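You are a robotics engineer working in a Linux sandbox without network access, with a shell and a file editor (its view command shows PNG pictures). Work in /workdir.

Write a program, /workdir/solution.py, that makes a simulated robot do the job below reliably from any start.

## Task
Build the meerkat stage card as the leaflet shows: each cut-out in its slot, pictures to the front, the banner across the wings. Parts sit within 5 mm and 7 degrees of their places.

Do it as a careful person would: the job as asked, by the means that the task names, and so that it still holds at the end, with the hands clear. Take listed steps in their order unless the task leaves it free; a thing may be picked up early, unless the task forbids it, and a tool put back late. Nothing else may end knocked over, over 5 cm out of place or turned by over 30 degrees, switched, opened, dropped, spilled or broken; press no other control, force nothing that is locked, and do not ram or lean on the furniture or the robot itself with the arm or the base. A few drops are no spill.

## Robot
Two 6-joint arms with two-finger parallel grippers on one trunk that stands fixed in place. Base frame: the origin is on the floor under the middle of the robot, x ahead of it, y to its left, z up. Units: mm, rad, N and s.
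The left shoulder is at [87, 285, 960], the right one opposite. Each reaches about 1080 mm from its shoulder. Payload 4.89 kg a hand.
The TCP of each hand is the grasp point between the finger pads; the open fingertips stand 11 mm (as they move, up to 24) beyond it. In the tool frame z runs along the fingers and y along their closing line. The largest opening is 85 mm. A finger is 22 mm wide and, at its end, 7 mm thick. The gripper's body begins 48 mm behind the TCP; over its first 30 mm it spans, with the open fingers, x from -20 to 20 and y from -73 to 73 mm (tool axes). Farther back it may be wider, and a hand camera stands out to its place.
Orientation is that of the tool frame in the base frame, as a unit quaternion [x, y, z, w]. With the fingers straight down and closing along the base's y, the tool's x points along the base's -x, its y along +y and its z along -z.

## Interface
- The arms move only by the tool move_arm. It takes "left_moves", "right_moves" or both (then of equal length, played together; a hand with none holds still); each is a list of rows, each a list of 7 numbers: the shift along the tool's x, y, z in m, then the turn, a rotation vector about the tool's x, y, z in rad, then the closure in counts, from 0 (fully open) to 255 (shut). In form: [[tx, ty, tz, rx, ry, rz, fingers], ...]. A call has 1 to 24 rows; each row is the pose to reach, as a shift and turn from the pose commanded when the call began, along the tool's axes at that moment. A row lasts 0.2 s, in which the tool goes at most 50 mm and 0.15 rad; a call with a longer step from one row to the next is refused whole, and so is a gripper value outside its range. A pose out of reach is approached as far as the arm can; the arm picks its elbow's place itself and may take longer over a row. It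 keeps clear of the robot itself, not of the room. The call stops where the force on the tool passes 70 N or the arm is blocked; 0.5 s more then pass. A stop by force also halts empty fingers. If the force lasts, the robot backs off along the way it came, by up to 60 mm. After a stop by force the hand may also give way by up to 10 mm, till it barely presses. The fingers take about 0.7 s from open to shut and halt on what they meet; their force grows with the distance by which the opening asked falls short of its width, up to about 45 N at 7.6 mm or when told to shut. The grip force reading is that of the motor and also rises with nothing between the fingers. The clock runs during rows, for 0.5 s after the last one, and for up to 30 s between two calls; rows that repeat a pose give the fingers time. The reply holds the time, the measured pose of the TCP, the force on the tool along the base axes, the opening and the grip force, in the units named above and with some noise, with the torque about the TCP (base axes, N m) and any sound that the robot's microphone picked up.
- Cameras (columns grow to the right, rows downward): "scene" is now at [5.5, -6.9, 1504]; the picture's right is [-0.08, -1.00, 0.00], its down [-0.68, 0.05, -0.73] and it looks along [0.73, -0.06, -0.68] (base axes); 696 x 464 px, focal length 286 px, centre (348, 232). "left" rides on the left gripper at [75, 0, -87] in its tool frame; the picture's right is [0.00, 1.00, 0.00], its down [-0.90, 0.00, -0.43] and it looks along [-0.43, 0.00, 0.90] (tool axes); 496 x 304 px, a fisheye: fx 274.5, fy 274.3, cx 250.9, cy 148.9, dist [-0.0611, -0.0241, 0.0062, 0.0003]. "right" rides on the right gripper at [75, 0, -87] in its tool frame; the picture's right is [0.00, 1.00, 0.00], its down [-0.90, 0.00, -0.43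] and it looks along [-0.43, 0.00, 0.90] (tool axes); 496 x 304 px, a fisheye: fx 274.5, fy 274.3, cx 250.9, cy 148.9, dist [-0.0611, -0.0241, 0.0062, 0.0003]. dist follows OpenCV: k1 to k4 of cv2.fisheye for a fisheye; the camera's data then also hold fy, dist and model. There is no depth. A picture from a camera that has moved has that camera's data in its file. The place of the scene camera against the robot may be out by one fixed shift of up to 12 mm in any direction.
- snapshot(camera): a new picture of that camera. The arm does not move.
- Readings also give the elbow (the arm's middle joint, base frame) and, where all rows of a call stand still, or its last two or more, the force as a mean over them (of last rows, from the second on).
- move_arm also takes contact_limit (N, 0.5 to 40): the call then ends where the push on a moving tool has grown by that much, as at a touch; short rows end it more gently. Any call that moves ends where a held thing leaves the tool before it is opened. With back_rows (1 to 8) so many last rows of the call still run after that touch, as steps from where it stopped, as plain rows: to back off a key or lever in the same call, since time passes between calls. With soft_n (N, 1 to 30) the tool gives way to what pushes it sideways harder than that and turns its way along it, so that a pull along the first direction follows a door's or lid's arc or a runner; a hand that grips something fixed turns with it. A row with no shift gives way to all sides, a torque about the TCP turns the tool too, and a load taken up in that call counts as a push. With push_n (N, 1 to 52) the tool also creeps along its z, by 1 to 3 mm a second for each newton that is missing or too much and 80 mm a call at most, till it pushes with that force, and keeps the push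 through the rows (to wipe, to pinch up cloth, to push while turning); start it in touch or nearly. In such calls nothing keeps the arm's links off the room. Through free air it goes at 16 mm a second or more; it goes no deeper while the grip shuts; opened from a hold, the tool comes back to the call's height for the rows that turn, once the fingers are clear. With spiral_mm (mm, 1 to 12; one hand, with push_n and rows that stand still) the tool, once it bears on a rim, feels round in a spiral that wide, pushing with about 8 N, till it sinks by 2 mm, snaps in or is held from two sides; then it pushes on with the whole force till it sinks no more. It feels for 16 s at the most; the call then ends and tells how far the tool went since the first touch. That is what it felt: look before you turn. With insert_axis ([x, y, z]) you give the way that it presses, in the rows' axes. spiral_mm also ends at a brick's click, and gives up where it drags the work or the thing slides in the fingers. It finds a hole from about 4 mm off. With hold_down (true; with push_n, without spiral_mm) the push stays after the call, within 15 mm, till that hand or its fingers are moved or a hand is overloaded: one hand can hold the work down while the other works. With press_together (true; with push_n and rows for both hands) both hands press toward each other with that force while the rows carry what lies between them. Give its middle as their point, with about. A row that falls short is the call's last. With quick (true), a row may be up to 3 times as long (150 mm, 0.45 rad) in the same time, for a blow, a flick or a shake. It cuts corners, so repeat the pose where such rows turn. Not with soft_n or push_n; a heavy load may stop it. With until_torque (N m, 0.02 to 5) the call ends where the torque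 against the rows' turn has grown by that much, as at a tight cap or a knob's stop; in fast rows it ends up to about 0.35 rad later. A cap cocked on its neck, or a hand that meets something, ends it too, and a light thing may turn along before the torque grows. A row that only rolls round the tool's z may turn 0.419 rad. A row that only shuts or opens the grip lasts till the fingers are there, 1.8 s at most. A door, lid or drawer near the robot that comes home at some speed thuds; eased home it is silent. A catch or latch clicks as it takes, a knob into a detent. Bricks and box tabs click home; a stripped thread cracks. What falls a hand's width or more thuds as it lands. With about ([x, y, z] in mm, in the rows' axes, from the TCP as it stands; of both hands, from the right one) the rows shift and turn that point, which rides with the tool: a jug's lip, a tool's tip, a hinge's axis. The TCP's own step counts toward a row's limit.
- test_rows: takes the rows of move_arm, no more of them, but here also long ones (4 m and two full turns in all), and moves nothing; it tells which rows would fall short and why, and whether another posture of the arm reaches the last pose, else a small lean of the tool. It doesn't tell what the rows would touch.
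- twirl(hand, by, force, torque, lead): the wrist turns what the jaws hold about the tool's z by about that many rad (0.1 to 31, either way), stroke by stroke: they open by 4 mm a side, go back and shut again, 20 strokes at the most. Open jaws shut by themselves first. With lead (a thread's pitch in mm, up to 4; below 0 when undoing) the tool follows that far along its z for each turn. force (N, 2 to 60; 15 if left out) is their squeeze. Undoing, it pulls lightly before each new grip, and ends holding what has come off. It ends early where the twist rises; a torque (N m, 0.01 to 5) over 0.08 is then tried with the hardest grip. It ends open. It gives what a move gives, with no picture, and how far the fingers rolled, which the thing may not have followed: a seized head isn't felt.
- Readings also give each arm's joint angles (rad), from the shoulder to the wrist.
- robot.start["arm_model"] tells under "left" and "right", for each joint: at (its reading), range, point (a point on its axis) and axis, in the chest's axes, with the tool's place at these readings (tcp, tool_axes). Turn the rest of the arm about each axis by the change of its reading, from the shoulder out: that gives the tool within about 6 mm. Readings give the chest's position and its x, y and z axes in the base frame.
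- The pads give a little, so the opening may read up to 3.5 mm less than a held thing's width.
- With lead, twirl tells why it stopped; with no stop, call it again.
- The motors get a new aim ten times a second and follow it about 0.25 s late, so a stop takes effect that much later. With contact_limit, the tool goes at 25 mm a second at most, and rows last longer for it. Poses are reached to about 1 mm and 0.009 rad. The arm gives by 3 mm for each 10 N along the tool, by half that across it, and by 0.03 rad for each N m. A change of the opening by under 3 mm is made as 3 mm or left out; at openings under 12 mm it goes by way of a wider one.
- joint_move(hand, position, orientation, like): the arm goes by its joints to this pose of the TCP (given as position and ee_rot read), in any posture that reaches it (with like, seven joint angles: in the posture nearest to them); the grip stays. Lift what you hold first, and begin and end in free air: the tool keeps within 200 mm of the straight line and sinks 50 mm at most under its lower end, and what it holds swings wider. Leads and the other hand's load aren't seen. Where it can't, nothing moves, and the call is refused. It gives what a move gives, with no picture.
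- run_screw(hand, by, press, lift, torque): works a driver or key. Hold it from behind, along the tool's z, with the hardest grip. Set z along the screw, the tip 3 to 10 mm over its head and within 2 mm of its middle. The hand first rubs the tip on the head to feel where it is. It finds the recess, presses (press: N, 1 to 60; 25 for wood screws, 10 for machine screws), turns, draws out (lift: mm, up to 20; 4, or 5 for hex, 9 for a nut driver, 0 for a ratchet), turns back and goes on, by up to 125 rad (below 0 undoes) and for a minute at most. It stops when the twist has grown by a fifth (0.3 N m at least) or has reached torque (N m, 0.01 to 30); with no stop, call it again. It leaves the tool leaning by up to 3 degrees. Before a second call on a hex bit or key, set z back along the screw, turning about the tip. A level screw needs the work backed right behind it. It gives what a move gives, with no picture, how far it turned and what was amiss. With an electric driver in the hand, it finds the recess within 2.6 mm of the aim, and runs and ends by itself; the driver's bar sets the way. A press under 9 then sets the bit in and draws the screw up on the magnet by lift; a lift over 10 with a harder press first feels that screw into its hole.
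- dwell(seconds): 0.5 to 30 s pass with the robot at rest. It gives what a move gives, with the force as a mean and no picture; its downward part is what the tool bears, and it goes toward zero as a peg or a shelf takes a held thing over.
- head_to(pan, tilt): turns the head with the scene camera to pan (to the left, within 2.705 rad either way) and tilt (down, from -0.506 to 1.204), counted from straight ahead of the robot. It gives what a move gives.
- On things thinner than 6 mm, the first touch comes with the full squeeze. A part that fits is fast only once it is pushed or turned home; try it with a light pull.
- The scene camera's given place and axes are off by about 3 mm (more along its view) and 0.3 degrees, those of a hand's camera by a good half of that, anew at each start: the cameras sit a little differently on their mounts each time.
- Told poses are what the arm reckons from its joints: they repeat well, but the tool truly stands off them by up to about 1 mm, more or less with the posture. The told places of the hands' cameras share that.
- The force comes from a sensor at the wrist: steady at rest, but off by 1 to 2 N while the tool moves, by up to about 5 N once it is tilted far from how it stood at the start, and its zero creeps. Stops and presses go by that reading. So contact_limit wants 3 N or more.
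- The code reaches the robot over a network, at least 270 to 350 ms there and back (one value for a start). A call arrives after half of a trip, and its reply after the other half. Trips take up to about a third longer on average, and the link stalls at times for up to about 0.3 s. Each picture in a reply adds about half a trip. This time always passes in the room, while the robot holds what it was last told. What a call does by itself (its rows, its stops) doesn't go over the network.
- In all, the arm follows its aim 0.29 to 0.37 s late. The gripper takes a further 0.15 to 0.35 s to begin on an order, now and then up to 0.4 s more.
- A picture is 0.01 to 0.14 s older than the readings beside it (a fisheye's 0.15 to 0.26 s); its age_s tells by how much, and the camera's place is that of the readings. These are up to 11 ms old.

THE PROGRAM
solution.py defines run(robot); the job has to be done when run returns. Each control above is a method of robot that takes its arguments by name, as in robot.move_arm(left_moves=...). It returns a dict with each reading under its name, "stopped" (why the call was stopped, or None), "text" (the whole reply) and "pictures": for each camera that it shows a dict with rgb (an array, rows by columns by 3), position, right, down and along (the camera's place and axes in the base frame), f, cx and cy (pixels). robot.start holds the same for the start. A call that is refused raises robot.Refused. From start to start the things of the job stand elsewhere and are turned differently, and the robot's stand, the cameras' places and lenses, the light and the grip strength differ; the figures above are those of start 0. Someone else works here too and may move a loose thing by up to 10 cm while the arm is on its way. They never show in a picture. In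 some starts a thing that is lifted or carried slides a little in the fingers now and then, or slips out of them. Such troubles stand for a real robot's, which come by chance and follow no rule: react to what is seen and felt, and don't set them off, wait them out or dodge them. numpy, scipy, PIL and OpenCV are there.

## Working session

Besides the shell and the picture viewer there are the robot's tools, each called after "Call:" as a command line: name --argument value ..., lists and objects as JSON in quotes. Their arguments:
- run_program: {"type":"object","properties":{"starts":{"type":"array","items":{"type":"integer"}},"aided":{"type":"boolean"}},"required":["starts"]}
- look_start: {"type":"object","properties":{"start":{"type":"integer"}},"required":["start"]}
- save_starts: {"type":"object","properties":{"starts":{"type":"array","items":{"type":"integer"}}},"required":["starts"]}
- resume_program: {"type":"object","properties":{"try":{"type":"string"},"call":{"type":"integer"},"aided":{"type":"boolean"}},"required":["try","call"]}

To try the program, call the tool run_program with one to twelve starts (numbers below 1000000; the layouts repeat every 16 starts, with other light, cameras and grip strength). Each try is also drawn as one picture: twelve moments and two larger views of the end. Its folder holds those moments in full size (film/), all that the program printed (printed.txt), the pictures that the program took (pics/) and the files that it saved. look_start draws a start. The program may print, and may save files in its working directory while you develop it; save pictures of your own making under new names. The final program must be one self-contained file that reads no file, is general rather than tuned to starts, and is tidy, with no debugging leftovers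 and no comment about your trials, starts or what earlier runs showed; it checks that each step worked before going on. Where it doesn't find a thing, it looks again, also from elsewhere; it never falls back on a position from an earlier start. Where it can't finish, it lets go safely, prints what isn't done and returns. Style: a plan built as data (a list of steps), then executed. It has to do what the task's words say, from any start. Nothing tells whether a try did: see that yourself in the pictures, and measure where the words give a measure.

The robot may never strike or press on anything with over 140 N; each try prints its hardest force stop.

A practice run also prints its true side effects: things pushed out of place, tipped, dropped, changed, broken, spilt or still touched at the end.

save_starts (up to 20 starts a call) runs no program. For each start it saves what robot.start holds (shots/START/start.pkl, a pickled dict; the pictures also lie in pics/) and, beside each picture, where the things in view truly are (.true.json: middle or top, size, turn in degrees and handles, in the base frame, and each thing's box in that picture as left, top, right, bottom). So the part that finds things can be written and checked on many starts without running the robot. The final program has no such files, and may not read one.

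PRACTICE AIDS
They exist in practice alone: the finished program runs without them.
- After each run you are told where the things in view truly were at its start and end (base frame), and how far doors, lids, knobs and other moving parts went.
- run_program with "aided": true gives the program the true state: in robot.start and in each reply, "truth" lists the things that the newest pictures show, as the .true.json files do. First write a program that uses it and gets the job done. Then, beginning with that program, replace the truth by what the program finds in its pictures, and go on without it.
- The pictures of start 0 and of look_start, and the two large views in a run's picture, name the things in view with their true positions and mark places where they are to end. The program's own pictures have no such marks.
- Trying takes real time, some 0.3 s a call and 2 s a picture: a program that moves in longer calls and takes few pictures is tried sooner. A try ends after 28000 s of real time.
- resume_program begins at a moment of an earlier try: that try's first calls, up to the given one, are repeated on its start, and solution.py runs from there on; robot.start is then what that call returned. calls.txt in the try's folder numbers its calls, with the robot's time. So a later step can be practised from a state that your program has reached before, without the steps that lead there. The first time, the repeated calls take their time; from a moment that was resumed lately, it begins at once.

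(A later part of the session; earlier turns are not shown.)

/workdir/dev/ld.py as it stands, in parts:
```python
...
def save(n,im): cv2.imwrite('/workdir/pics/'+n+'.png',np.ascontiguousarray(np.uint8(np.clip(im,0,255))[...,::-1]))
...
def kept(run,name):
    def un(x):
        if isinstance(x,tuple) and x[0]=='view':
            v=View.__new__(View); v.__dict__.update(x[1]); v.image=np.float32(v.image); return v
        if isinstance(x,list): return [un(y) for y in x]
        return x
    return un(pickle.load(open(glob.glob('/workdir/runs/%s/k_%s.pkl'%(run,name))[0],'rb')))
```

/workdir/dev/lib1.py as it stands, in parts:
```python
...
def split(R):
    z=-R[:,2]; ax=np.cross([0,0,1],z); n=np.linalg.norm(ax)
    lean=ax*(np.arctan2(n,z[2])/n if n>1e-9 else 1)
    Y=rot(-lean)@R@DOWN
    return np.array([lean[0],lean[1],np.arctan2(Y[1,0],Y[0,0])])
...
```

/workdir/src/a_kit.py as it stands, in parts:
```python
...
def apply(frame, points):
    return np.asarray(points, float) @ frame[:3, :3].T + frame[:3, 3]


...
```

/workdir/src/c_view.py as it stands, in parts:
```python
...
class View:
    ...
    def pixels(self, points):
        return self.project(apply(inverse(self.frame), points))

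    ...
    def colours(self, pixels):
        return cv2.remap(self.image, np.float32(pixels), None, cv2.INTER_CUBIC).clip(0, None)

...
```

```bash
cd /workdir; cat src/d_arm.py src/e_stage.py
```

```text
# --------------------------------------------------------------------- arms

class Trouble(Exception):
    """Something did not go as planned."""


def distance(a, b):
    return np.linalg.norm(a[:3, 3] - b[:3, 3])


class Arm:
    def __init__(self, robot, side):
        self.robot, self.side = robot, side
        self.outward = 1 if side == "left" else -1
        self.links = Linkage(robot.start, side)
        self.reach, self.base = self.links.reach, self.links.base
        self.rest = pose(self.base + (500, 30 * self.outward, 90), FINGERS_DOWN)
        self.mount = np.eye(4)          # the camera's true pose against its told one
        self.offset = np.zeros(3)       # makes its positions agree with the other arm's
        self.white = PLINTH_TINT        # how this camera sees the plinth's top
        self.opening = WIDE
        self.part = None
        self._read(robot.start)

    def _read(self, reply):
        axes = Rotation.from_quat(reply[f"{self.side}_ee_rot"]).as_matrix()
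        self.tool = pose(reply[f"{self.side}_position"] + self.offset, axes)
        self.force = np.array(reply[f"{self.side}_force"])
        self.gap = reply[f"{self.side}_finger_gap"]

    def play(self, poses, **options):
        """Goes through the poses, one a row.  Tells whether a contact_limit ended it."""
        closure = 255 * (1 - self.opening / WIDE)
        for first in range(0, len(poses), 24):
            batch = poses[first:first + 24]
            steps = [inverse(self.tool) @ goal for goal in batch]
            rows = [np.hstack([step[:3, 3] / 1000, turn_of(step), closure]).tolist() for step in steps]
            try:
                reply = self.robot.move_arm(**{f"{self.side}_moves": rows}, **options)
            except self.robot.Refused as refusal:
                raise Trouble(f"a move of the {self.side} arm was refused: {refusal}") from None
            self._read(reply)
            DEV.moved(self, batch, options, reply)  #DEV
            if self.part and self.gap < THICKNESS / 2:
                name = self.part.name
                self.part.leave(None)
                raise Trouble(f"the {name} slipped out of the fingers")
            if reply["stopped"] and options:
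                return True
            if reply["stopped"] or distance(self.tool, batch[-1]) > 8:
                raise Trouble(f"the {self.side} arm did not get through: {reply['stopped'] or 'it fell short'}")
        return False

    def go(self, *goals, stride=35.0, **options):
        """Goes along straight lines, with a short rest at each corner."""
        poses, start = [], self.tool
        for goal in goals:
            poses += line(start, goal, np.clip(distance(start, goal) / 3, min(stride, 4), stride)) + [goal]
            start = goal
        return self.play(poses + [start], **options)

    def nudge(self, way, rows=1):
        self.play([pose(way * (k + 1) / rows) @ self.tool for k in range(rows)] + [pose(way) @ self.tool] * 2)

    def set_opening(self, opening):
        if opening != self.opening:
            self.opening = opening
            self.play([self.tool])

    def within_reach(self, tool):
        """The pose, drawn toward the shoulder as far as is needed."""
        inward = (self.base - tool[:3, 3]) * (1, 1, 0)
        for share in np.arange(0, 0.5, 0.01):
            if self.reach(pose(share * inward) @ tool) > 20:
                break
        return pose(share * inward) @ tool


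@dataclass(eq=False)
class Hold:
    arm: Arm
    grip: np.ndarray        # the tool's pose in the card's frame
    merit: float = 0.0


@dataclass(eq=False)
class Part:
    name: str
    card: Card
    place: np.ndarray           # its frame in the plinth's, once it is set up
    frame: np.ndarray = None    # where it is while it is neither held nor set up, if known
    hold: Hold = None
    set_up: bool = False

    @property
    def depth(self):
        """How far it goes into its slot; the banner's notches and those of the wings add up."""
        return TAB_DEPTH if self.card.shape.tab else TAB_DEPTH + WING_NOTCH

    @property
    def lift(self):
        return self.depth + HOVER

    def take(self, hold):
        if self.hold:
            self.hold.arm.part = None
        self.hold, self.set_up, hold.arm.part = hold, False, self

    def leave(self, frame):
        self.hold.arm.part = None
        self.hold, self.frame = None, frame


# ------------------------------------------------ what is known, and planning

HOVER = 16.0            # a card is drawn clear of a slot, and held over one, by this much
LEAST_ROOM = 2.5        # between the hand and anything else, at a slot
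AMPLE_ROOM = 7.0
TRAVEL_ROOMS = (14.0, 7.0, 3.0)
ARM_GIRTH = 100.0       # the middles of the two arms stay this far apart
NARROW_HAND = hand_boxes(NARROW)


class Stage:
    """Where everything is, and the ways of the hands among it."""

    def __init__(self, robot):
        self.robot = robot
        self.arms = [Arm(robot, "left"), Arm(robot, "right")]
        self.parts = [Part(name, CARDS[name], upright(*place, angle)) for name, place, angle in LEAFLET]
        self.plinth = None
        self.level = -np.inf        # the height of the plinth's and the racks' tops
        self.racks = []

    def other(self, arm):
        return self.arms[arm is self.arms[0]]

    def goal(self, part):
        return self.plinth @ part.place

    def where(self, part):
        if part.hold:
            return part.hold.arm.tool @ inverse(part.hold.grip)
        return self.goal(part) if part.set_up else part.frame

    def cloud(self, without=(), hands=()):
        """Points all over the cut-outs and these hands."""
        clouds = [apply(self.where(part), part.card.cloud) for part in self.parts
                  if part not in without and self.where(part) is not None]
        clouds += [hand_cloud(arm.tool, arm.gap) for arm in hands]
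        return np.vstack([NOTHING] + clouds)

    def boards(self):
        return zip([self.plinth, *self.racks], [PLINTH_SIZE, *RACK_SIZES])

    def ground(self, points):
        """The height of the board or the table under each point."""
        on_board = [(np.abs(apply(inverse(frame), points)[:, :2]) < np.divide(size, 2)).all(1)
                    for frame, size in self.boards()]
        return self.level - BOARD_HEIGHT * ~np.any(on_board, 0)

    def look(self, arm):
        picture = self.robot.snapshot(camera=arm.side)["pictures"][arm.side]
        DEV.looked(self, arm, picture)  #DEV
        view = View(picture, arm.mount, arm.white, self.cloud(self.parts, self.arms))
        view.frame = pose(arm.offset) @ view.frame
        return view

    # Ways

    def elbow_room(self, arm, tool, other_tool):
        spines = arm.links.spine(tool), self.other(arm).links.spine(other_tool)
        return np.linalg.norm(spines[0][:, None] - spines[1], axis=2).min() - ARM_GIRTH

    def route(self, arm, goal):
        """The corners of the shortest free way among those that rise and draw back at either end."""
        cloud = self.cloud([arm.part], [self.other(arm)])
        bodies = [(np.eye(4), hand_boxes(max(arm.opening, arm.gap)))]
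        if arm.part:
            bodies.append((inverse(arm.part.hold.grip), arm.part.card.box))

        def room_at(tool):
            return min([clearance(tool @ frame, boxes, cloud, self.level) for frame, boxes in bodies]
                       + [self.elbow_room(arm, tool, self.other(arm).tool)])

        def free(a, b):
            """Near the ends of the way, the room may dwindle to what there is."""
            return np.allclose(a, b) or arm.reach(b) > 1 and all(
                arm.reach(tool) > 1 and room_at(tool) >= min(
                    [wanted] + [room + 0.12 * distance(tool, end) for end, room in ends])
                for tool in line(a, b, 12))

        def exits(tool):
            for out in [lifted(tool, rise) for rise in (30, 70, 130)] + [tool @ shift(n=-50), tool]:
                if free(tool, out):
                    yield [tool, out]
                    for back in (pose((-130, 0, 0)) @ out, pose((-130, 0, 70)) @ out):
                        if free(out, back):
                            yield [tool, out, back]

        ends = [(arm.tool, min(1.5, room_at(arm.tool) - 1.5)), (goal, 1.5)]
        for wanted in TRAVEL_ROOMS:
            if free(arm.tool, goal):
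                return [goal]
            routes = [out + back[::-1] for out, back in product(exits(arm.tool), exits(goal))]
            for corners in sorted(routes, key=lambda route: sum(map(distance, route, route[1:]))):
                if all(map(free, corners, corners[1:])):
                    return [b for a, b in zip(corners, corners[1:]) if not np.allclose(a, b)]
        raise Trouble(f"the {arm.side} hand has no free way")

    def travel(self, arm, goal):
        arm.go(*self.route(arm, goal))

    def park(self, arm):
        if distance(arm.tool, arm.rest) > 20:
            self.travel(arm, arm.rest)

    # Holds

    def working_room(self, part, hold, frames, cloud):
        """The hand's least room as it comes down to the card at each of these frames."""
        tools = [lifted(frame @ hold.grip, height) for height in np.linspace(0, part.lift, 4) for frame in frames]
        room = min([AMPLE_ROOM] + [2 + hold.arm.reach(tool) / 5 for tool in tools[::-1][:len(frames)]])
        for tool in tools:
            if room >= LEAST_ROOM:
                room = min(room, clearance(tool, NARROW_HAND, cloud, self.level))
        return room

    def serving(self, part, holds, frames, only_best=False):
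        """Those of the holds that work at these frames, with less merit where they are cramped."""
        cloud, found = self.cloud([part]), []
        for hold in holds:
            if only_best and any(other.merit >= hold.merit for other in found):
                break
            room = self.working_room(part, hold, frames, cloud)
            if room >= LEAST_ROOM:
                found.append(Hold(hold.arm, hold.grip, hold.merit - 0.5 * (AMPLE_ROOM - room)))
        return sorted(found, key=lambda hold: -hold.merit)

    def all_holds(self, part, arms):
        return [Hold(arm, grip, merit) for merit, grip in part.card.grips for arm in arms]

    def meeting(self, part, giver, taker):
        """The card's frame for a hand-over before the plinth, or None if these holds can't meet."""
        left, right = sorted((giver, taker), key=lambda hold: -hold.arm.outward)
        a, b = left.grip[:3, 2], right.grip[:3, 2]
        pads = [apply(hold.grip, (0, 0, 14)) for hold in (giver, taker)]
        if giver.arm is taker.arm or not -0.45 < a @ b < 0.55 or np.linalg.norm(pads[0] - pads[1]) < 26:
            return None
        axes = Rotation.align_vectors([(0, -1, -1), (0, 1, -1)], [a, b])[0].as_matrix()
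        middle = apply(self.plinth, (0, -PLINTH_SIZE[1] / 2 - 30, 125))
        frame = pose(middle - axes @ np.mean(pads, 0), axes)
        if frame[0, 2] > 0.5 or min(hold.arm.reach(frame @ hold.grip) for hold in (giver, taker)) < 15:
            return None
        hand = hand_cloud(giver.grip, giver.arm.gap if giver is part.hold else NARROW)
        return frame if clearance(taker.grip, NARROW_HAND, hand) > 4.5 else None

    def best_hold(self, part, holds, frames=()):
        """Of the holds that work at these frames, the best that works at the part's place too,
        else the best from which the part can be handed on to such a hold."""
        goal = self.goal(part)
        direct = self.serving(part, holds, [*frames, goal], only_best=True)
        if direct:
            return direct[0]
        pairs = product(self.serving(part, holds, frames), self.serving(part, self.all_holds(part, self.arms), [goal]))
        for first, second in sorted(pairs, key=lambda pair: -pair[0].merit - pair[1].merit):
            if self.meeting(part, first, second) is not None:
                return first
        raise Trouble(f"there is no way to bring the {part.name} to its place")

    def watch_pose(self, arm, part, frame):
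        """A free pose from which this hand's camera sees the card's face well."""
        carrier = self.other(arm)
        stations = [carrier.tool, frame @ part.hold.grip]
        cloud = np.vstack([self.cloud()] + [hand_cloud(tool, NARROW) for tool in stations])
        blockers = self.cloud([part], [self.other(arm)])[::2]
        points = apply(self.where(part), flat(part.card.whole.points[::4], THICKNESS / 2))
        target = apply(frame, (0, min(25, part.card.high[1] / 2) + part.lift / 2, 0))
        choices = []
        for heading, elevation, span in product(range(-60, 61, 20), (20, 35, 50), (190, 230, 280, 340)):
            tool = looking_at(target, heading, elevation, span)
            sight = (tool @ CAMERA)[:3, 2]
            facing = abs(sight @ frame[:3, 2]) / np.hypot(*sight[:2])
            cost = np.arccos(min(facing, 1)) + span / 250 + abs(elevation - 35) / 60 + heading * arm.outward / 600
            choices.append((cost, tool))
        best, least = None, np.inf
        for cost, tool in sorted(choices, key=lambda choice: choice[0]):
            if (cost < least and arm.reach(tool) > 15
                    and min(self.elbow_room(arm, tool, station) for station in stations) > 16
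                    and clearance(tool, hand_boxes(WIDE), cloud, self.level) > 16):
                cost += 2 * hidden((tool @ CAMERA)[:3, 3], points, blockers).mean()
                if cost < least:
                    best, least = tool, cost
        if best is None:
            raise Trouble(f"the {arm.side} hand can't get a look at the {part.name}")
        return best
```

```bash
cd /workdir; cat src/f_job.py src/z_dev.py
```

```text
# ------------------------------------------------------------------ the job

PLINTH_SPREAD = (5, 5, 1, 3, 3, 20)
IN_PLANE_SPREAD = (5, 5, 0.3, 0, 0, 50)


class Builder(Stage):
    """The actions that the plan is made of."""

    # Finding things

    def find_boards(self):
        """Finds the plinth and the racks with the head's camera."""
        for arm in self.arms:
            self.park(arm)
        for pan, tilt in ((0, 0.75), (0.35, 0.75), (-0.35, 0.75), (0, 1.0), (0, 0.5)):
            self.robot.head_to(pan=pan, tilt=tilt)
            self.robot.dwell(seconds=0.5)
            views = [View(self.robot.snapshot(camera="scene")["pictures"]["scene"], white=PLINTH_TINT)]
            ahead = shift(angle=-np.pi / 2)
            sweep = Sweep(views, ahead, (-550, 350), (550, 1250), 5, np.arange(560, 941, 20))
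            guess = sweep.best(BARE_PLINTH, degrees(40, 5))
            plinth, _ = fit(views, BARE_PLINTH, guess.frame, (10, 10, 20, 0, 0, 50), (3, 2, 1.5))
            sweep = Sweep(views, plinth.frame, (-700, -400), (700, 400), 4)
            racks = [sweep.best(pattern, degrees(40, 2.5)) for pattern in RACKS]
            DEV.say("boards", plinth.score, plinth.frame[:3, 3], [(r.score, r.frame[:3, 3]) for r in racks])  #DEV
            if plinth.score > 0.6 and min(rack.score for rack in racks) > 0.45:
                self.plinth, self.level = plinth.frame, plinth.frame[2, 3]
                self.racks = [rack.frame for rack in racks]
                return
        raise Trouble("the plinth and the racks are not in sight")

    def tour(self, arm, poses, headroom):
        """Views from these poses, with the fingers high enough for whatever stands below."""
        views = []
        for tool in poses:
            lowest = clearance(tool, hand_boxes(WIDE), NOTHING, self.level + headroom)
            self.travel(arm, arm.within_reach(lifted(tool, max(0, -lowest))))
            views.append(self.look(arm))
        return views

    def calibrate(self, arm):
        """Learns how the hand's camera sits on its mount, from views of the plinth."""
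        self.park(self.other(arm))
        poses = [looking_at(apply(self.plinth, (u * -arm.outward, v, 0)), heading * arm.outward, elevation, 270)
                 for u, v, heading, elevation in ((0, 20, 0, 45), (0, 0, 0, 65), (0, -20, -90, 65), (50, -20, -60, 42),
                                                  (60, -60, -90, 85), (0, -30, 90, 65), (90, -40, 30, 60))]
        arm.mount, arm.white = np.eye(4), PLINTH_TINT
        views = self.tour(arm, poses, 150)
        DEV.keep("cal" + arm.side, views)  #DEV
        guess = search_near(views[:2], BARE_PLINTH, self.plinth, 40, degrees(6, 1), 2, np.arange(-30, 31, 3))
        plinth, _ = fit(views, PLINTH, guess.frame, (5, 5, 5, 0, 0, 20), (6, 4))
        plinth, mount = fit(views, PLINTH, plinth.frame, (5, 5, 5, 1, 1, 20), (4, 3, 2, 1.5), (1.5, 1.5, 2, 3, 3, 3))
        DEV.say("calibration", arm.side, guess.score, plinth.score, DEV.diff(levelled(self.plinth), plinth.frame), plinth.frame[:3, 3], DEV.diff(np.eye(4), mount))  #DEV
        if plinth.score < 0.6:
            raise Trouble(f"the {arm.side} camera doesn't show the plinth where it was expected")
        if arm is self.arms[0]:
            self.plinth, self.level = levelled(plinth.frame), plinth.frame[2, 3]
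            self.racks = [levelled(rack, self.level) for rack in self.racks]
        else:
            arm.offset = self.plinth[:3, 3] - plinth.frame[:3, 3]
            arm.tool = pose(arm.offset) @ arm.tool
        top = views[1].pixels(apply(plinth.frame, flat(PLINTH.inner)))
        arm.mount, arm.white = mount, tint_of(np.median(views[1].colours(top[None])[0], 0))

    def scan_rack(self, index, step_back):
        """Pictures a rack from the front and the sides, and draws the views onto its upright planes."""
        rack, (width, depth) = self.racks[index], RACK_SIZES[index]
        arm = min(self.arms, key=lambda arm: np.linalg.norm(arm.base - rack[:3, 3]))
        self.park(self.other(arm))
        arm.set_opening(WIDE)
        poses = [looking_at(apply(rack, (0, 70 - depth / 2 - step_back, 30)), heading, elevation, 300)
                 for heading, elevation in ((-25, 40), (0, 33), (25, 40), (0, 50))]
        views = self.tour(arm, poses, 145)
        DEV.keep(f"rack{index}", views)  #DEV
        guess = search_near(views, RACKS[index], rack, 30, degrees(4, 1), 2.5)
        rack = self.racks[index] = fit(views, RACKS[index], guess.frame, (5, 5, 0, 0, 0, 20))[0].frame
        return views, Sweep(views, rack @ upright(0, 0), (-width / 2 - 16, -6), (width / 2 + 16, 128), 2,
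                            np.arange(5 - depth / 2, depth / 2 - 5, 2.5))

    def find_in_racks(self, parts, step_back=0):
        scans = [self.scan_rack(index, step_back) for index in range(len(self.racks))]
        for part in self.parts:
            for _, sweep in scans if part.frame is not None and not part.set_up else ():
                sweep.forget(part.card.standing, part.frame)
        for part in parts:
            pattern = part.card.standing
            guess, views, sweep = max(((sweep.best(pattern, rows=(0, 0)), views, sweep) for views, sweep in scans),
                                      key=lambda entry: entry[0].score)
            match, _ = fit(views, pattern, guess.frame, (3, 0.4, 3, 3, 3, 2), (3, 2, 1.5))
            DEV.say("found", part.name, guess.score, match.score, match.frame[:3, 3])  #DEV
            if guess.score > 0.45 and match.score > 0.55:
                part.frame = match.frame
                sweep.forget(pattern, part.frame)

    def find_parts(self):
        """Finds the cut-outs in the racks, and gives like ones the nearer of their places."""
        for step_back in (0, -60, 50):
            missing = [part for part in self.parts if part.frame is None]
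            if missing:
                self.find_in_racks(missing, step_back)
        for a, b in zip(self.parts, self.parts[1:]):
            if a.name == b.name and a.frame is not None and b.frame is not None:
                if (a.frame - b.frame)[:3, 3] @ (self.goal(a) - self.goal(b))[:3, 3] < 0:
                    a.frame, b.frame = b.frame, a.frame

    def plinth_in(self, view):
        """The plinth's frame as this view has it; the plinth is loose and may have shifted."""
        guess, cards = levelled(self.plinth, self.level), self.cloud()
        pattern = plinth_pattern([entry for entry, part in zip(LEAFLET, self.parts) if not part.set_up])
        match, _ = fit([view], pattern, guess, PLINTH_SPREAD, (5, 3, 1.5), blockers=cards)
        DEV.say("plinth", match.score, DEV.diff(guess, match.frame))  #DEV
        DEV.keep(f"{DEV.calls:03}_plinth", (view, [p.set_up for p in self.parts], guess, match.frame, cards))  #DEV
        if match.score < 0.55:
            guess = search_near([view], BARE_PLINTH, guess, 120, degrees(30, 1.5), 2, tint_weight=0.3).frame
            match, _ = fit([view], pattern, guess, PLINTH_SPREAD, blockers=apply(guess @ inverse(self.plinth), cards))
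            DEV.say("plinth again", match.score, DEV.diff(self.plinth, match.frame))  #DEV
        if match.score < 0.45:
            raise Trouble("the plinth is not in sight")
        return match.frame

    def card_in(self, view, part, pattern):
        """Where the view has the card, which keeps to the plane where it should be."""
        guess = search_near([view], pattern, self.where(part), 14, degrees(16, 2), 1.0)
        match, _ = fit([view], pattern, guess.frame, IN_PLANE_SPREAD, (3, 2, 1.5), blockers=self.cloud([part]))
        DEV.say("card", part.name, guess.score, match.score, DEV.diff(self.where(part), match.frame))  #DEV
        DEV.keep(f"{DEV.calls:03}_{part.name}", (view, part.name, self.where(part), match.frame, self.plinth, self.cloud([part])))  #DEV
        return match

    def measure_grip(self, part, view):
        match = self.card_in(view, part, part.card.whole)
        if match.score < 0.4:
            raise Trouble(f"the {part.name} can't be made out in the fingers")
        moved = inverse(self.where(part)) @ match.frame
        part.hold.grip = inverse(shift(*moved[:2, 3], 0, turn_of(moved)[2])) @ part.hold.grip

    def watch(self, part, frame):
        """Brings the free hand's camera before the card."""
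        watcher = self.other(part.hold.arm)
        watcher.set_opening(WIDE)
        self.travel(watcher, self.watch_pose(watcher, part, frame))
        return watcher

    # Handling a cut-out

    def grasp(self, part, hold, tool, clear):
        """Goes from the pose clear of the card to the grip, and shuts the fingers on it."""
        arm = hold.arm
        arm.set_opening(NARROW)
        self.travel(arm, clear)
        if not arm.go(tool, stride=5, contact_limit=8):
            arm.set_opening(SHUT)
            if abs(arm.gap - THICKNESS) < 1.5:
                return True
        arm.set_opening(NARROW)
        arm.go(clear, stride=8)
        return False

    def take(self, part):
        if part.hold:
            return
        if part.frame is None:
            raise Trouble(f"the {part.name} was not found")
        arms = sorted(self.arms, key=lambda arm: np.linalg.norm(arm.base - part.frame[:3, 3]))
        hold = self.best_hold(part, self.all_holds(part, arms), [part.frame])
        DEV.hold("take", part, hold)  #DEV
        self.park(self.other(hold.arm))
        tool = part.frame @ hold.grip
        if not self.grasp(part, hold, tool, lifted(tool, part.lift)):
            part.frame = None
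            raise Trouble(f"the fingers missed the {part.name}")
        part.take(hold)
        hold.arm.go(lifted(hold.arm.tool, part.lift), stride=6)

    def pass_on(self, part):
        """Hands the part over until a hand holds it so that it can be put in its place."""
        for _ in range(4):
            giver = part.hold
            if self.serving(part, [giver], [self.goal(part)]):
                return
            takers = [hold for hold in self.all_holds(part, [self.other(giver.arm)])
                      if self.meeting(part, giver, hold) is not None]
            taker = self.best_hold(part, takers)
            DEV.hold("pass", part, taker)  #DEV
            self.park(taker.arm)
            self.travel(giver.arm, self.meeting(part, giver, taker) @ giver.grip)
            self.measure_grip(part, self.look(self.watch(part, self.where(part))))
            if clearance(taker.grip, NARROW_HAND, hand_cloud(giver.grip, giver.arm.gap)) < LEAST_ROOM:
                continue
            tool = self.where(part) @ taker.grip
            if not self.grasp(part, taker, tool, tool @ shift(n=-45)):
                raise Trouble(f"the {taker.arm.side} hand missed the {part.name}")
            part.take(taker)
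            giver.arm.set_opening(giver.arm.gap + NARROW - THICKNESS)
            giver.arm.go(giver.arm.tool @ shift(n=-45), stride=10)
            self.park(giver.arm)
        raise Trouble(f"no hand has a hold with which to place the {part.name}")

    def line_up(self, part):
        """Holds the part over its slot, as both hands' cameras see it."""
        arm, watcher = part.hold.arm, None
        for _ in range(4):
            aim = self.goal(part) @ part.hold.grip
            self.travel(arm, lifted(aim, part.lift))
            watcher = watcher or self.watch(part, self.goal(part))
            self.plinth = self.plinth_in(self.look(arm))
            view = self.look(watcher)
            view.frame = self.plinth @ inverse(self.plinth_in(view)) @ view.frame
            self.measure_grip(part, view)
            if distance(aim, self.goal(part) @ part.hold.grip) < 4:
                return
        raise Trouble(f"the {part.name} doesn't stay over its slot")

    def insert(self, part):
        """Lowers the part; if it lands on the rim, slides it to and fro under a light press."""
        arm, card = part.hold.arm, self.goal(part)
        goal = card @ part.hold.grip
        arm.go(lifted(goal, part.depth + 3), stride=5)
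        unloaded = arm.force[2]

        def height():
            return arm.tool[2, 3] - goal[2, 3]

        def lower(force):
            arm.go(lifted(arm.tool, -height() - 1.5), stride=1.2, contact_limit=force)
            DEV.say("  lowered to", height(), arm.force[2] - unloaded)  #DEV

        lower(3)
        for step in FEEL_STEPS:
            if height() < part.depth - 3.5:
                break
            arm.nudge(step * card[:3, 2])
            if arm.force[2] - unloaded < 1.5:
                lower(3)
        for force in (4, 6):
            if 2 < height() < part.depth - 3.5:
                lower(force)
        if height() > 3:
            arm.go(lifted(goal, part.lift), stride=5)
            raise Trouble(f"the {part.name} doesn't go into its slot")
        part.leave(card)
        part.set_up = True
        arm.set_opening(NARROW)
        arm.go(lifted(arm.tool, part.lift), stride=8)
        self.watcher = self.other(arm)

    def confirm(self, part):
        view = self.look(self.watcher)
        view.frame = self.plinth @ inverse(self.plinth_in(view)) @ view.frame
        match = self.card_in(view, part, part.card.standing if part.card.shape.tab else part.card.whole)
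        error = inverse(self.goal(part)) @ match.frame
        if match.score < 0.4 or np.linalg.norm(error[:2, 3]) > 4 or abs(turn_of(error)[2]) > np.radians(5):
            raise Trouble(f"the {part.name} doesn't stand in its place")

    def withdraw(self):
        for arm in sorted(self.arms, key=lambda arm: arm.tool[0, 3]):
            self.park(arm)


FEEL_STEPS = [1] * 2 + [-1] * 5 + [1] * 7 + [-1] * 9


# ----------------------------------------------------------------- the plan

def run(robot):
    builder = Builder(robot)
    builder.find_boards()
    for arm in builder.arms:
        builder.calibrate(arm)
    builder.find_parts()
    for part in builder.parts:
        for attempt in range(2):
            try:
                for action in (builder.take, builder.pass_on, builder.line_up, builder.insert, builder.confirm):
                    action(part)
                break
            except Trouble as trouble:
                DEV.say("TROUBLE", trouble)  #DEV
                print("trouble", trouble)
                if part.set_up:
                    break
        if part.hold:
            break
    builder.withdraw()


import pickle, time
np.set_printoptions(precision=2, suppress=True, linewidth=220)
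class DEV:
    log = []; t = 0; calls = 0; truth = None; pics = 0
    @staticmethod
    def say(*a):
        DEV.write('[%d %ds]' % (DEV.calls, DEV.t), *[round(float(x), 2) if isinstance(x, (float, np.floating)) else x for x in a])
    @staticmethod
    def write(*a):
        with open('dev.txt', 'a') as f: print(*a, file=f)
    @staticmethod
    def diff(a, b):
        d = inverse(a) @ b; return np.r_[d[:3, 3], turn_of(d) * 1000]
    @staticmethod
    def moved(arm, batch, options, reply):
        DEV.calls += 1; DEV.t = reply['t']
        e = np.r_[arm.tool[:3, 3] - batch[-1][:3, 3], turn_of(arm.tool @ inverse(batch[-1])) * 1000]
        DEV.write('      mv', arm.side[0], len(batch), arm.tool[:3, 3].round(1), 'err', e.round(1), 'f', arm.force, 'gap', arm.gap, options or '', (reply['stopped'] or '')[:90],
                  *[l for l in reply['text'].split('\n') if 'sound' in l or 'short' in l])
    @staticmethod
    def looked(stage, arm, picture):
        DEV.calls += 1
    @staticmethod
    def keep(name, thing):
        def plain(x):
            if isinstance(x, View): d = dict(vars(x)); d['image'] = np.uint8(d['image']); d['blockers'] = np.float32(d['blockers']); return ('view', d)
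            if isinstance(x, (list, tuple)): return [plain(y) for y in x]
            return x
        pickle.dump(plain(thing), open('k_%s.pkl' % name.replace(' ', '_'), 'wb'))
    @staticmethod
    def hold(what, part, hold):
        g = hold.grip
        DEV.say('==', what, part.name, hold.arm.side, 'lean', round(np.degrees(np.arctan2(g[0, 2], -g[1, 2]))), 'tips', apply(g, (0, 0, 24))[:2].round(1), 'cam', np.sign(g[0, 0]), 'merit', hold.merit)
```

```bash
cd /workdir; cat dev/build.py dev/mk.py dev/res.py dev/ld.py dev/ed.py dev/dry.py dev/t8.py dev/x_drop.py; ls runs; ls runs/016* | head -30
```

```text
import glob,sys
final='--final' in sys.argv
t=''.join(open(f).read() for f in sorted(glob.glob('/workdir/src/*.py')) if not(final and 'z_dev' in f))
if final: t=''.join(l for l in t.splitlines(True) if not l.rstrip().endswith('#DEV'))
open('/workdir/solution.py','w').write(t); compile(t,'solution.py','exec'); print(len(t.splitlines()),'lines')
# build solution.py with a custom run() appended
import sys,glob
t=''.join(open(f).read() for f in sorted(glob.glob('/workdir/src/*.py')))+'\n\n'+open(sys.argv[1]).read()
open('/workdir/solution.py','w').write(t); compile(t,'solution.py','exec')
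# summary of a run: python3 dev/res.py 014
import sys,glob,re
for d in sorted(glob.glob('/workdir/runs/%s_*'%sys.argv[1])):
    print('#',d.split('/')[-1])
    try: L=open(d+'/dev.txt').read().split('\n')
    except: continue
    line=''
    for l in L:
        if '== ' in l:
            m=re.search(r'\[(\d+) .*== (\w+) (.*) (left|right) lean (\S+) .*merit (\S+)',l)
            if m: line+='\n  %s %s %s %s %s m%s:'%(m[1],m[2],m[3][:9],m[4][0],m[5],m[6])
            else: line+='\n  '+l[:150]
        elif 'lowered' in l: line+=' v%.0f'%float(l.split()[-2])
        elif '] card' in l:
            m=re.search(r'(\S+) (\S+) \[([^\]]*)\]$',l); x=[float(t) for t in m[3].split()]; line+=' (%s %.1f %.1f %.0f)'%(m[2],x[0],x[1],x[5])
        elif 'TROUBLE' in l or 'again' in l or '!!' in l: line+=' **'+l[:170]
        elif ' mv ' in l and ('sound' in l or 'short' in l): line+=' <'+l[l.index('gap'):][:170]+'>'
    print(line)
import sys,pickle,json,time,glob
sys.path.insert(0,'/workdir/dev')
exec(''.join(open(f).read() for f in sorted(glob.glob('/workdir/src/*.py'))))
np.set_printoptions(precision=2,suppress=True,linewidth=200)
def save(n,im): cv2.imwrite('/workdir/pics/'+n+'.png',np.ascontiguousarray(np.uint8(np.clip(im,0,255))[...,::-1]))
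def loadpic(f):
    p=json.load(open(f[:-3]+'json')); p['rgb']=cv2.imread(f)[...,::-1].copy(); return p
def overlay(view,items,z=2,flip=True):
    im=cv2.resize(np.uint8(view.image),None,fx=z,fy=z,interpolation=cv2.INTER_CUBIC)
    for pat,fr in items:
        P=apply(fr,pat.seen_from(apply(inverse(fr),view.frame[:3,3]))); h=hidden(view.frame[:3,3],P,view.blockers)
        for q,k in zip(view.pixels(P),h): cv2.circle(im,tuple(np.int32(np.round(((q+.5)*z-.5)*4))),3,(0,0,255) if k else (255,0,0),-1,cv2.LINE_AA,2)
    return im[::-1,::-1] if flip else im
def diff(a,b):
    d=inverse(a)@b; return np.r_[d[:3,3],turn_of(d)*1000]
def kept(run,name):
    def un(x):
        if isinstance(x,tuple) and x[0]=='view':
            v=View.__new__(View); v.__dict__.update(x[1]); v.image=np.float32(v.image); return v
        if isinstance(x,list): return [un(y) for y in x]
        return x
    return un(pickle.load(open(glob.glob('/workdir/runs/%s/k_%s.pkl'%(run,name))[0],'rb')))
def sub(path,*pairs):
    path='/workdir/src/'+path
    s=open(path).read()
    for a,b in zip(pairs[::2],pairs[1::2]):
        assert s.count(a)==1,(path,a,s.count(a)); s=s.replace(a,b)
    open(path,'w').write(s)
# planner dry run without perception
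exec(open('/workdir/dev/ld.py').read())
NOM={'sky':[(915,275)],'sun':[(860,235)],'high dune':[(805,-335)],'low dune':[(750,230)],'tree':[(860,-240)],'termite mound':[(805,275)],'trotting meerkat':[(750,330)],'standing meerkat':[(805,337)],'meerkat pup':[(695,213)],'grass':[(695,335),(805,-225)],'boulder':[(695,275)],'aloe':[(805,213)],'wing':[(860,335),(860,-350)],'banner':[(750,-295)]}
class R:
    start=pickle.load(open('/workdir/shots/0/start.pkl','rb'))
def play(self,poses,**o):
    self.tool=poses[-1]; self.gap=self.opening or 3.0; DEV.rows+=len(poses)
    r=min(self.reach(p) for p in poses)
    if r<0: print('   OUT OF REACH',r)
    return False
DEV.rows=0
Arm.play=play; DEV.write=staticmethod(lambda *a: None)
def hold(what,part,hold):
    g=hold.grip; print(what,part.name[:9],hold.arm.side[0],round(np.degrees(np.arctan2(g[0,2],-g[1,2]))),apply(g,(0,0,24))[:2].round().astype(int),round(hold.merit,1),end=' | ')
DEV.hold=hold
Builder.look=lambda s,a:type('V',(),{'frame':np.eye(4)})(); Builder.plinth_in=lambda s,v:s.plinth; Builder.measure_grip=lambda s,p,v:None
def make(dx,dy):
    b=Builder(R); b.plinth=shift(820+dx,dy,758,-np.pi/2); b.level=758; used={}
    b.racks=[shift(804+dx,276+dy,758,-np.pi/2),shift(805+dx,-295+dy,758,-np.pi/2)]
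    for p in b.parts:
        k=used[p.name]=used.get(p.name,-1)+1; x,y=NOM[p.name][k]; p.frame=shift(x+dx,y+dy,758,-np.pi/2)@upright(0,0)
    for a in b.arms: a.tool=a.rest
    return b
if __name__=='__main__':
  for dx,dy in eval(sys.argv[1]):
    b=make(dx,dy); t0=time.time(); print('\n#',dx,dy)
    for p in b.parts:
        t=time.time()
        try:
            for a in (b.take,b.pass_on,b.line_up,b.insert): a(p)
        except Trouble as e:
            print('TROUBLE',e,end=' | ')
            if p.hold: p.leave(None)
            p.set_up=True
            for a in b.arms: a.tool=a.rest
        if time.time()-t>3: print('(%.0fs)'%(time.time()-t),end=' ')
    b.withdraw(); print('\ntime',time.time()-t0,DEV.rows)
exec(open('/workdir/dev/ld.py').read())
ims=[]; out={}; exec([l for l in open('dev/dry.py') if l.startswith('NOM')][0])
class RB: start=pickle.load(open('/workdir/shots/0/start.pkl','rb'))
S=Stage(RB)
for f in sorted(glob.glob('runs/016*/k_drop*.pkl')):
    run=f.split('/')[1]; views,k,lost,pl,racks,parts,tr=kept(run,f.split('/k_')[1][:-4])
    name=parts[k][0]; card=CARDS[name]; t=time.time()
    known=np.vstack([apply(fr,CARDS[n].cloud) for n,fr,su in parts if fr is not None]+[apply(pl,flat(PLINTH.points))]+[apply(r,flat(p.points,h)) for r,p in zip([pl,*racks],[BARE_PLINTH,*RACKS]) for h in (0,-18)])
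    known=np.vstack([known]+[apply(pose((x+pl[0,3]-820,y+pl[1,3],758)),[(0,d,0) for d in np.arange(-SHAPES[n].tab/2,SHAPES[n].tab/2+1,3)]) for n,L in NOM.items() for x,y in L])
    R=75+np.abs(card.contour).max()*0.7
    c=lost[:3,3]; S.plinth,S.racks,S.level=pl,racks,pl[2,3]; sp=Space(views,card,(c[0]-R,c[1]-R,pl[2,3]-22),(c[0]+R,c[1]+R,pl[2,3]+np.ptp(card.contour[:,1])+25),known,S.ground); t1=time.time()
    g=sp.guesses(); t2=time.time()
    cl=np.vstack([apply(fr,CARDS[n].cloud) for n,fr,su in parts if fr is not None])
    G=np.array(g); sup=sp.support(G[:,:3,:3],G[:,:3,3]); order=np.argsort(-sup)[:14]
    ms=[fit(views,card.outline,G[i],(3,3,3,80,80,80),(3,2,1.5),blockers=cl)[0] for i in order]
    F=np.array([m.frame for m in ms]); sup=sp.support(F[:,:3,:3],F[:,:3,3]); sc=np.array([m.score for m in ms])
    truth=[x for x in (tr or []) if name.split()[-1] in x.get('name','')]
    o=np.argsort(-(sup+0.5*sc)); m=ms[o[0]]; mids=np.array([apply(x.frame,card.box[0][0]) for x in ms])
    far=[i for i in o if np.linalg.norm(mids[i]-mids[o[0]])>8][:1]
    print(run[9:],name,' | '.join('%.2f %.2f %s'%(sup[i],sc[i],mids[i].round().astype(int)) for i in [o[0]]+far),'lost',c.round().astype(int),'t %.0f'%(time.time()-t))
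    out[f]=m.frame
    row=[]
    for v in (views[0],views[3]):
        im=overlay(v,[(card.outline,m.frame)],1.5,flip=False); q=np.int32(np.clip(v.pixels(apply(m.frame,card.box[0][0]))*1.5,(100,100),(644,356)))
        row.append(im[q[1]-100:q[1]+100,q[0]-100:q[0]+100][::-1,::-1])
    ims.append(np.hstack(row))
while len(ims)%4: ims.append(ims[0]*0)
save('a',np.vstack([np.hstack(ims[i:i+4]) for i in range(0,len(ims),4)]))
pickle.dump(out,open('dev/drops.pkl','wb'))
def run(robot):
    b=Builder(robot); b.find_boards()
    for arm in b.arms: b.calibrate(arm)
    b.find_parts()
    seed=int(abs(robot.start['right_position'][0]*10))+int(abs(robot.start['left_position'][1]*10)); rng=np.random.default_rng(seed)
    skip=rng.integers(0,3)
    for k,part in enumerate(b.parts):
        try:
            b.take(part)
            if k%3!=skip:
                for a in (b.pass_on,b.line_up,b.insert,b.confirm): a(part)
                continue
            arm=part.hold.arm
            goal=lifted(b.goal(part)@part.hold.grip,part.lift)
            if arm.reach(goal)<5: goal=arm.within_reach(lifted(goal,60))
            poses=[]; s=arm.tool
            for c in b.route(arm,goal): poses+=line(s,c,35); s=c
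            n=rng.integers(0,len(poses)); poses=poses[max(0,n-20):n+1] if n<=20 else poses[:21]
            rows=[np.hstack([(inverse(arm.tool)@g)[:3,3]/1000,turn_of(inverse(arm.tool)@g),255 if j<len(poses)-2 else 200]).tolist() for j,g in enumerate(poses)]
            rep=robot.move_arm(**{arm.side+'_moves':rows}); arm._read(rep)
            lost=b.where(part); part.leave(None); arm.opening=SHUT; arm.set_opening(NARROW)
            arm.go(lifted(arm.tool,80))
            spot=np.array([lost[0,3],lost[1,3],b.level])
            arm=min(b.arms,key=lambda a:np.linalg.norm(a.base-spot))
            b.park(b.other(arm)); arm.set_opening(WIDE)
            views=b.tour(arm,[looking_at(spot,h,e,270) for h,e in ((0,50),(-60,58),(-110,72),(0,82),(110,72),(60,58))],145)
            tr=robot.snapshot(camera=arm.side).get('truth')
            DEV.keep('drop%02d'%k,(views,k,lost,b.plinth,b.racks,[(p.name,b.where(p),p.set_up) for p in b.parts],tr))
        except Trouble as t:
            DEV.say('TROUBLE',t)
            if part.hold: break
    b.withdraw()
002_start1
003_start0
004_start0
005_start0
006_start0
007_start0
008_start0
009_start17
009_start18
009_start19
009_start20
009_start21
009_start22
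010_start17
010_start18
010_start19
010_start21
010_start22
010_start23
011_start20
011_start22
012_start0
012_start9
013_start0
014_start0
014_start13
014_start4
014_start6
015_start0
015_start4
015_start6
016_start24
016_start25
016_start27
016_start29
016_start30
016_start37
runs/016_start24:
calls.txt
dev.txt
film
film.png
k_060_plinth.pkl
k_061_plinth.pkl
k_061_sky.pkl
k_066_plinth.pkl
k_066_sky.pkl
k_074_plinth.pkl
k_075_plinth.pkl
k_075_sun.pkl
k_080_plinth.pkl
k_080_sun.pkl
k_111_plinth.pkl
k_112_low_dune.pkl
k_112_plinth.pkl
k_119_low_dune.pkl
k_119_plinth.pkl
k_129_plinth.pkl
k_130_plinth.pkl
k_130_termite_mound.pkl
k_135_plinth.pkl
k_135_termite_mound.pkl
k_166_plinth.pkl
k_167_plinth.pkl
k_167_trotting_meerkat.pkl
k_174_plinth.pkl
k_174_trotting_meerkat.pkl
```

View /workdir/start0/pics/000_scene.png

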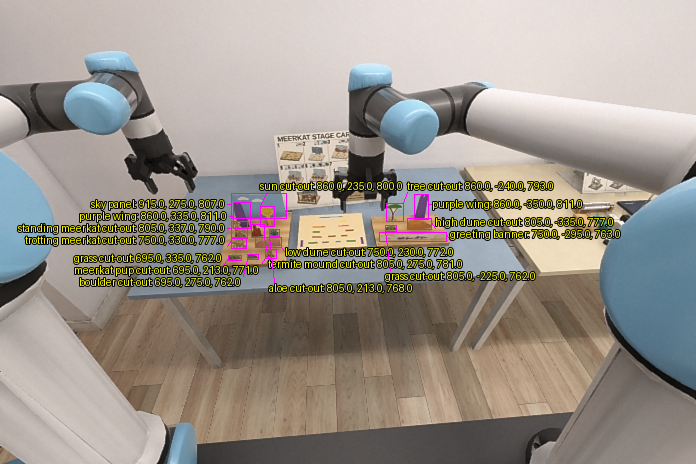

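```bash
cd /workdir; python3 - <<'E'
exec(open('/workdir/dev/ld.py').read())
ims=[]
for nm in ('boulder','banner'):
  for f in sorted(glob.glob('runs/01[56]*/k_*_%s.pkl'%nm))[:4]:
    run=f.split('/')[1]; view,name,wh,fr,pl,cl=kept(run,f.split('/k_')[1][:-4])
    w=40 if nm=='boulder' else 130
    g=np.stack(np.meshgrid(np.linspace(-w,w,300),np.linspace(w*0.5,-w*0.5,150)+8),-1)
    ims.append(view.colours(view.pixels(apply(fr,np.dstack([g,np.full(g.shape[:2],1.5)])))))
while len(ims)%4: ims.append(ims[0]*0)
save('a',np.vstack([np.hstack(ims[i:i+4]) for i in range(0,len(ims),4)]))
for s in (0,4,6,9,13):
    t=json.load(open(glob.glob('shots/%d/pics/*scene*.true.json'%s)[0]))
    t=t if isinstance(t,list) else t.get('things',t)
    print(s,[ {k:v for k,v in x.items() if k!='box'} for x in t if any(w in x['name'] for w in ('leaf','plinth','table','instr'))])
print([x['name'] for x in t])
E
```

```text
0 []
4 []
6 []
9 []
13 []
['sky panel', 'sun cut-out', 'high dune cut-out', 'low dune cut-out', 'tree cut-out', 'termite mound cut-out', 'trotting meerkat cut-out', 'standing meerkat cut-out', 'meerkat pup cut-out', 'grass cut-out', 'grass cut-out', 'boulder cut-out', 'aloe cut-out', 'purple wing', 'purple wing', 'greeting banner']
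```

View /workdir/pics/a.png

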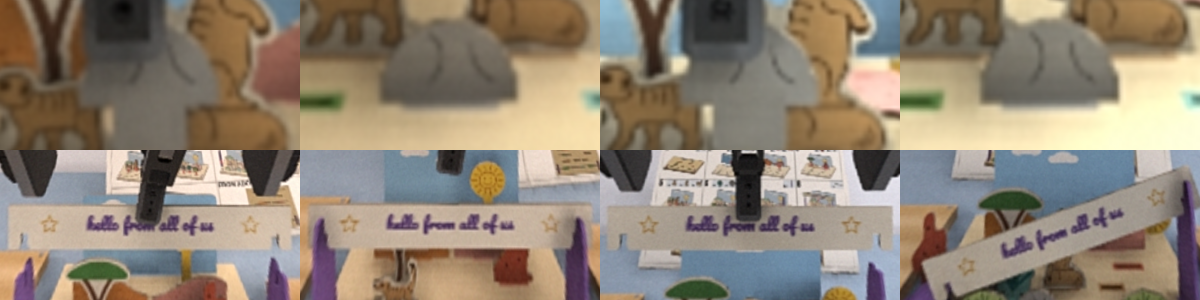

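```bash
cd /workdir; ls runs/01[56]*/k_*_banner.pkl | head -5; python3 dev/res.py 015 | grep -E "^#|banner|wing"; grep -n -A40 "take banner" runs/015_start4/dev.txt | cut -c1-200 | head -50
```

```text
runs/015_start4/k_247_banner.pkl
runs/015_start4/k_253_banner.pkl
runs/016_start25/k_341_banner.pkl
runs/016_start25/k_347_banner.pkl
# 015_start0
# 015_start4
  206 take wing l 0 m0.77: (0.93 1.8 0.5 7) v0 (0.47 0.5 0.0 14)
  222 take wing r 0 m0.77: (0.95 -0.4 0.5 0) v-0 (0.75 0.2 -0.3 -17)
  238 take banner r -10 m-0.3: (0.88 -0.4 0.9 3) v0 (0.97 -1.1 -0.8 -1)
# 015_start6
301:[238 592s] == take banner right lean -10 tips [-1.9 11.5] cam 1.0 merit -0.3
302-      mv l 18 [ 560.2  450.8 1050.3] err [0.3 0.9 0.3 2.  0.  4. ] f [-0.5 -1.2 -0.8] gap 85.3  
303-      mv r 16 [ 798.9 -247.2  840.2] err [-0.4 -0.5  0.6 -1.4  1.   3.6] f [ 0.6 -0.1 -0.1] gap 12.8  
304-      mv r 12 [ 799.7 -246.   793.1] err [ 0.4  0.7 -0.5 -2.8  0.3 -5. ] f [ 0.9 -0.7  0.1] gap 12.8 {'contact_limit': 8} 
305-      mv r 1 [ 799.5 -246.   793.2] err [-0.2  0.   0.1  1.4  1.4  0.1] f [ 0.  -0.7 -0.1] gap 2.9  
306-      mv r 10 [ 799.1 -246.1  839.9] err [-0.4 -0.1  0.7 -1.4 -1.4 -0.1] f [ 0.6 -0.6 -0.6] gap 2.9  
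307-      mv r 16 [805.6  47.9 943.8] err [-0.7 -0.4  0.3  2.5 -4.4 -1.6] f [ 0.3 -0.9 -0.2] gap 2.9  
308-      mv l 15 [ 682.9   48.7 1020. ] err [-2.2 -1.8  0.9 -3.4 -0.8 -3. ] f [0.2 1.1 0.1] gap 85.3  
309-[246 619s] plinth 1.0 [-0.44  0.46  0.11 -0.25  0.04 -0.92]
310-[247 619s] plinth 0.93 [ 0.52 -0.66  0.18 -0.1  -0.18 -0.78]
311-[247 619s] card banner 0.87 0.88 [-0.37  0.88 -0.12  0.   -0.    2.71]
312-      mv r 5 [806.6  47.9 930.1] err [-0.2 -0.4  0.5 -0.2  4.  -1.3] f [ 0.7 -0.5 -0.2] gap 2.9  
313-      mv r 24 [806.9  48.2 901.9] err [ 0.3  0.3 -0.2 -0.  -0.   0. ] f [ 0.  -0.9 -0.6] gap 2.9 {'contact_limit': 3} 
314-      mv r 8 [806.6  47.9 897.1] err [ 0.   0.   2.  -5.8 -0.1  1.4] f [ 0.2 -0.1  0.8] gap 2.9 {'contact_limit': 3} stopped in row 7 (right hand): the force on the tool changed by as much as was 
315-[250 630s]   lowered to 0.49 1.0
316-      mv r 1 [806.6  47.9 897.2] err [0.  0.  0.1 0.  0.  0. ] f [ 0.3 -0.3  0. ] gap 12.8  
317-      mv r 8 [806.8  47.8 943.1] err [ 0.2 -0.1 -0.1  0.   0.   0. ] f [ 0.2 -0.4 -0.6] gap 12.8  
318-[253 634s] plinth 0.89 [ 0.68 -0.59  0.21  0.09  0.15  0.11]
319-[253 634s] card banner 0.85 0.97 [-1.1  -0.81  0.05  0.   -0.   -1.25]
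320-      mv l 15 [ 559.9  450.1 1049.7] err [ 0.   0.2 -0.3 -4.  -2.  -2. ] f [ 0.1 -1.  -0.6] gap 85.3  
321-      mv r 19 [ 558.4 -449.6 1050.1] err [-1.5  0.5  0.1  0.   0.  -2. ] f [ 0.3 -0.3 -0.4] gap 12.8  
```

```bash
cd /workdir; grep -A22 "take banner" runs/016_start25/dev.txt | cut -c1-220 | head -30; python3 dev/res.py 016 | awk '/start25/,/start27/' | tail -8
```

```text
[332 808s] == take banner right lean 0 tips [-2.9 12.2] cam 1.0 merit -0.12
      mv l 19 [ 560.   450.5 1049.4] err [-0.2  0.4 -0.9  0.   2.  -2. ] f [ 0.5 -0.4 -0.1] gap 85.1  
      mv r 19 [ 799.8 -292.7  841.9] err [ 0.2  0.1  1.2 -0.1 -2.5 -1.4] f [-0.6 -1.1 -0.3] gap 12.9  
      mv r 12 [ 798.7 -292.7  794.2] err [-0.9  0.1 -0.5 -0.1 -2.5 -1.4] f [-0.7 -0.5 -0.7] gap 12.9 {'contact_limit': 8} 
      mv r 1 [ 799.7 -292.8  794.2] err [ 1.  -0.1  0.   0.   2.8 -0. ] f [ 2.2 -0.7 -0.6] gap 2.8  
      mv r 10 [ 799.4 -293.1  839.9] err [-0.3 -0.3 -0.3  0.   2.8  0. ] f [-0.9 -0.7 -1. ] gap 2.8  
      mv r 16 [805.2   2.4 944.5] err [-0.7  0.7  0.1  0.2  2.8 -1.7] f [-0.7 -0.9 -0.8] gap 2.8  
      mv l 16 [657.8  -1.5 984.7] err [ 0.5 -0.3  1.2 -3.4 -4.8  2.9] f [0.3 1.  1.2] gap 85.1  
[340 835s] plinth 0.92 [-0.52  0.14  0.13 -0.17  0.25 -0.67]
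[341 835s] plinth 0.85 [ 0.14  0.17  0.14 -0.2  -0.36  0.59]
[341 835s] card banner 0.82 0.88 [-0.3  -0.1  -0.    0.    0.   -0.36]
      mv r 5 [807.1   1.5 931.6] err [ 1.  -0.4 -0.1 -1.3 -4.4 -2.5] f [-0.7 -0.5 -0.6] gap 2.8  
      mv r 24 [806.4   1.7 902.9] err [-0.7  0.2 -0.2 -0.   0.  -0. ] f [-0.7  0.  -0.4] gap 2.8 {'contact_limit': 3} 
      mv r 7 [806.7   1.7 897.7] err [-0.4  0.2  0.5 -1.4  1.4 -0. ] f [-0.9 -0.5  0. ] gap 2.8 {'contact_limit': 3} 
[344 846s]   lowered to -0.95 0.6
      mv r 1 [807.5   1.7 897.3] err [ 0.8  0.  -0.4  0.   0.   0. ] f [-0.9 -0.5 -0.8] gap 12.9  
      mv r 8 [806.8   1.6 943.7] err [-0.7 -0.1  0.4  0.   0.   0. ] f [-0.7 -0.4 -1.2] gap 12.9  
[347 851s] plinth 0.8 [ 0.25 -0.07  0.4  -0.27 -0.6  -0.12]
[347 851s] card banner 0.32 0.41 [-12.4  -32.51  -0.05   0.     0.    -2.22]
[347 851s] TROUBLE the banner doesn't stand in its place
      mv l 16 [ 561.2  450.4 1051.5] err [ 1.   0.3  1.2  2.   0.  -2. ] f [ 0.  -0.6 -0.8] gap 85.1  
      mv r 18 [ 563.  -451.7 1049.8] err [ 2.8 -1.8 -0.5  4.   2.   4. ] f [-0.8 -0.3 -0.9] gap 12.9  
  202 take boulder l 0 m-2.34: (0.82 -1.1 1.4 -35) v9 v2 (0.95 0.3 0.0 4)
  217 take aloe l -10 m-0.62:
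  237 take grass l 10 m-1.26: (0.91 -0.2 0.3 -24) v1 (0.57 0.5 -0.7 1)
  251 take grass r 0 m-0.04: (0.84 -0.9 -0.5 11) v-0 (0.81 0.3 -1.1 2)
  267 take wing l 0 m0.77:
  288 take wing r 0 m0.77: (0.97 0.6 1.6 10) v15 v15 v15 v15 v15 v15 v15 v15 v15 v15 v15 v15 v15 v13 v13 v2 (0.83 -0.1 -0.2 1)
  332 take banner r 0 m-0.12: (0.88 -0.3 -0.1 -0) v-1 (0.41 -12.4 -32.5 -2) **[347 851s] TROUBLE the banner doesn't stand in its place
# 016_start27
```

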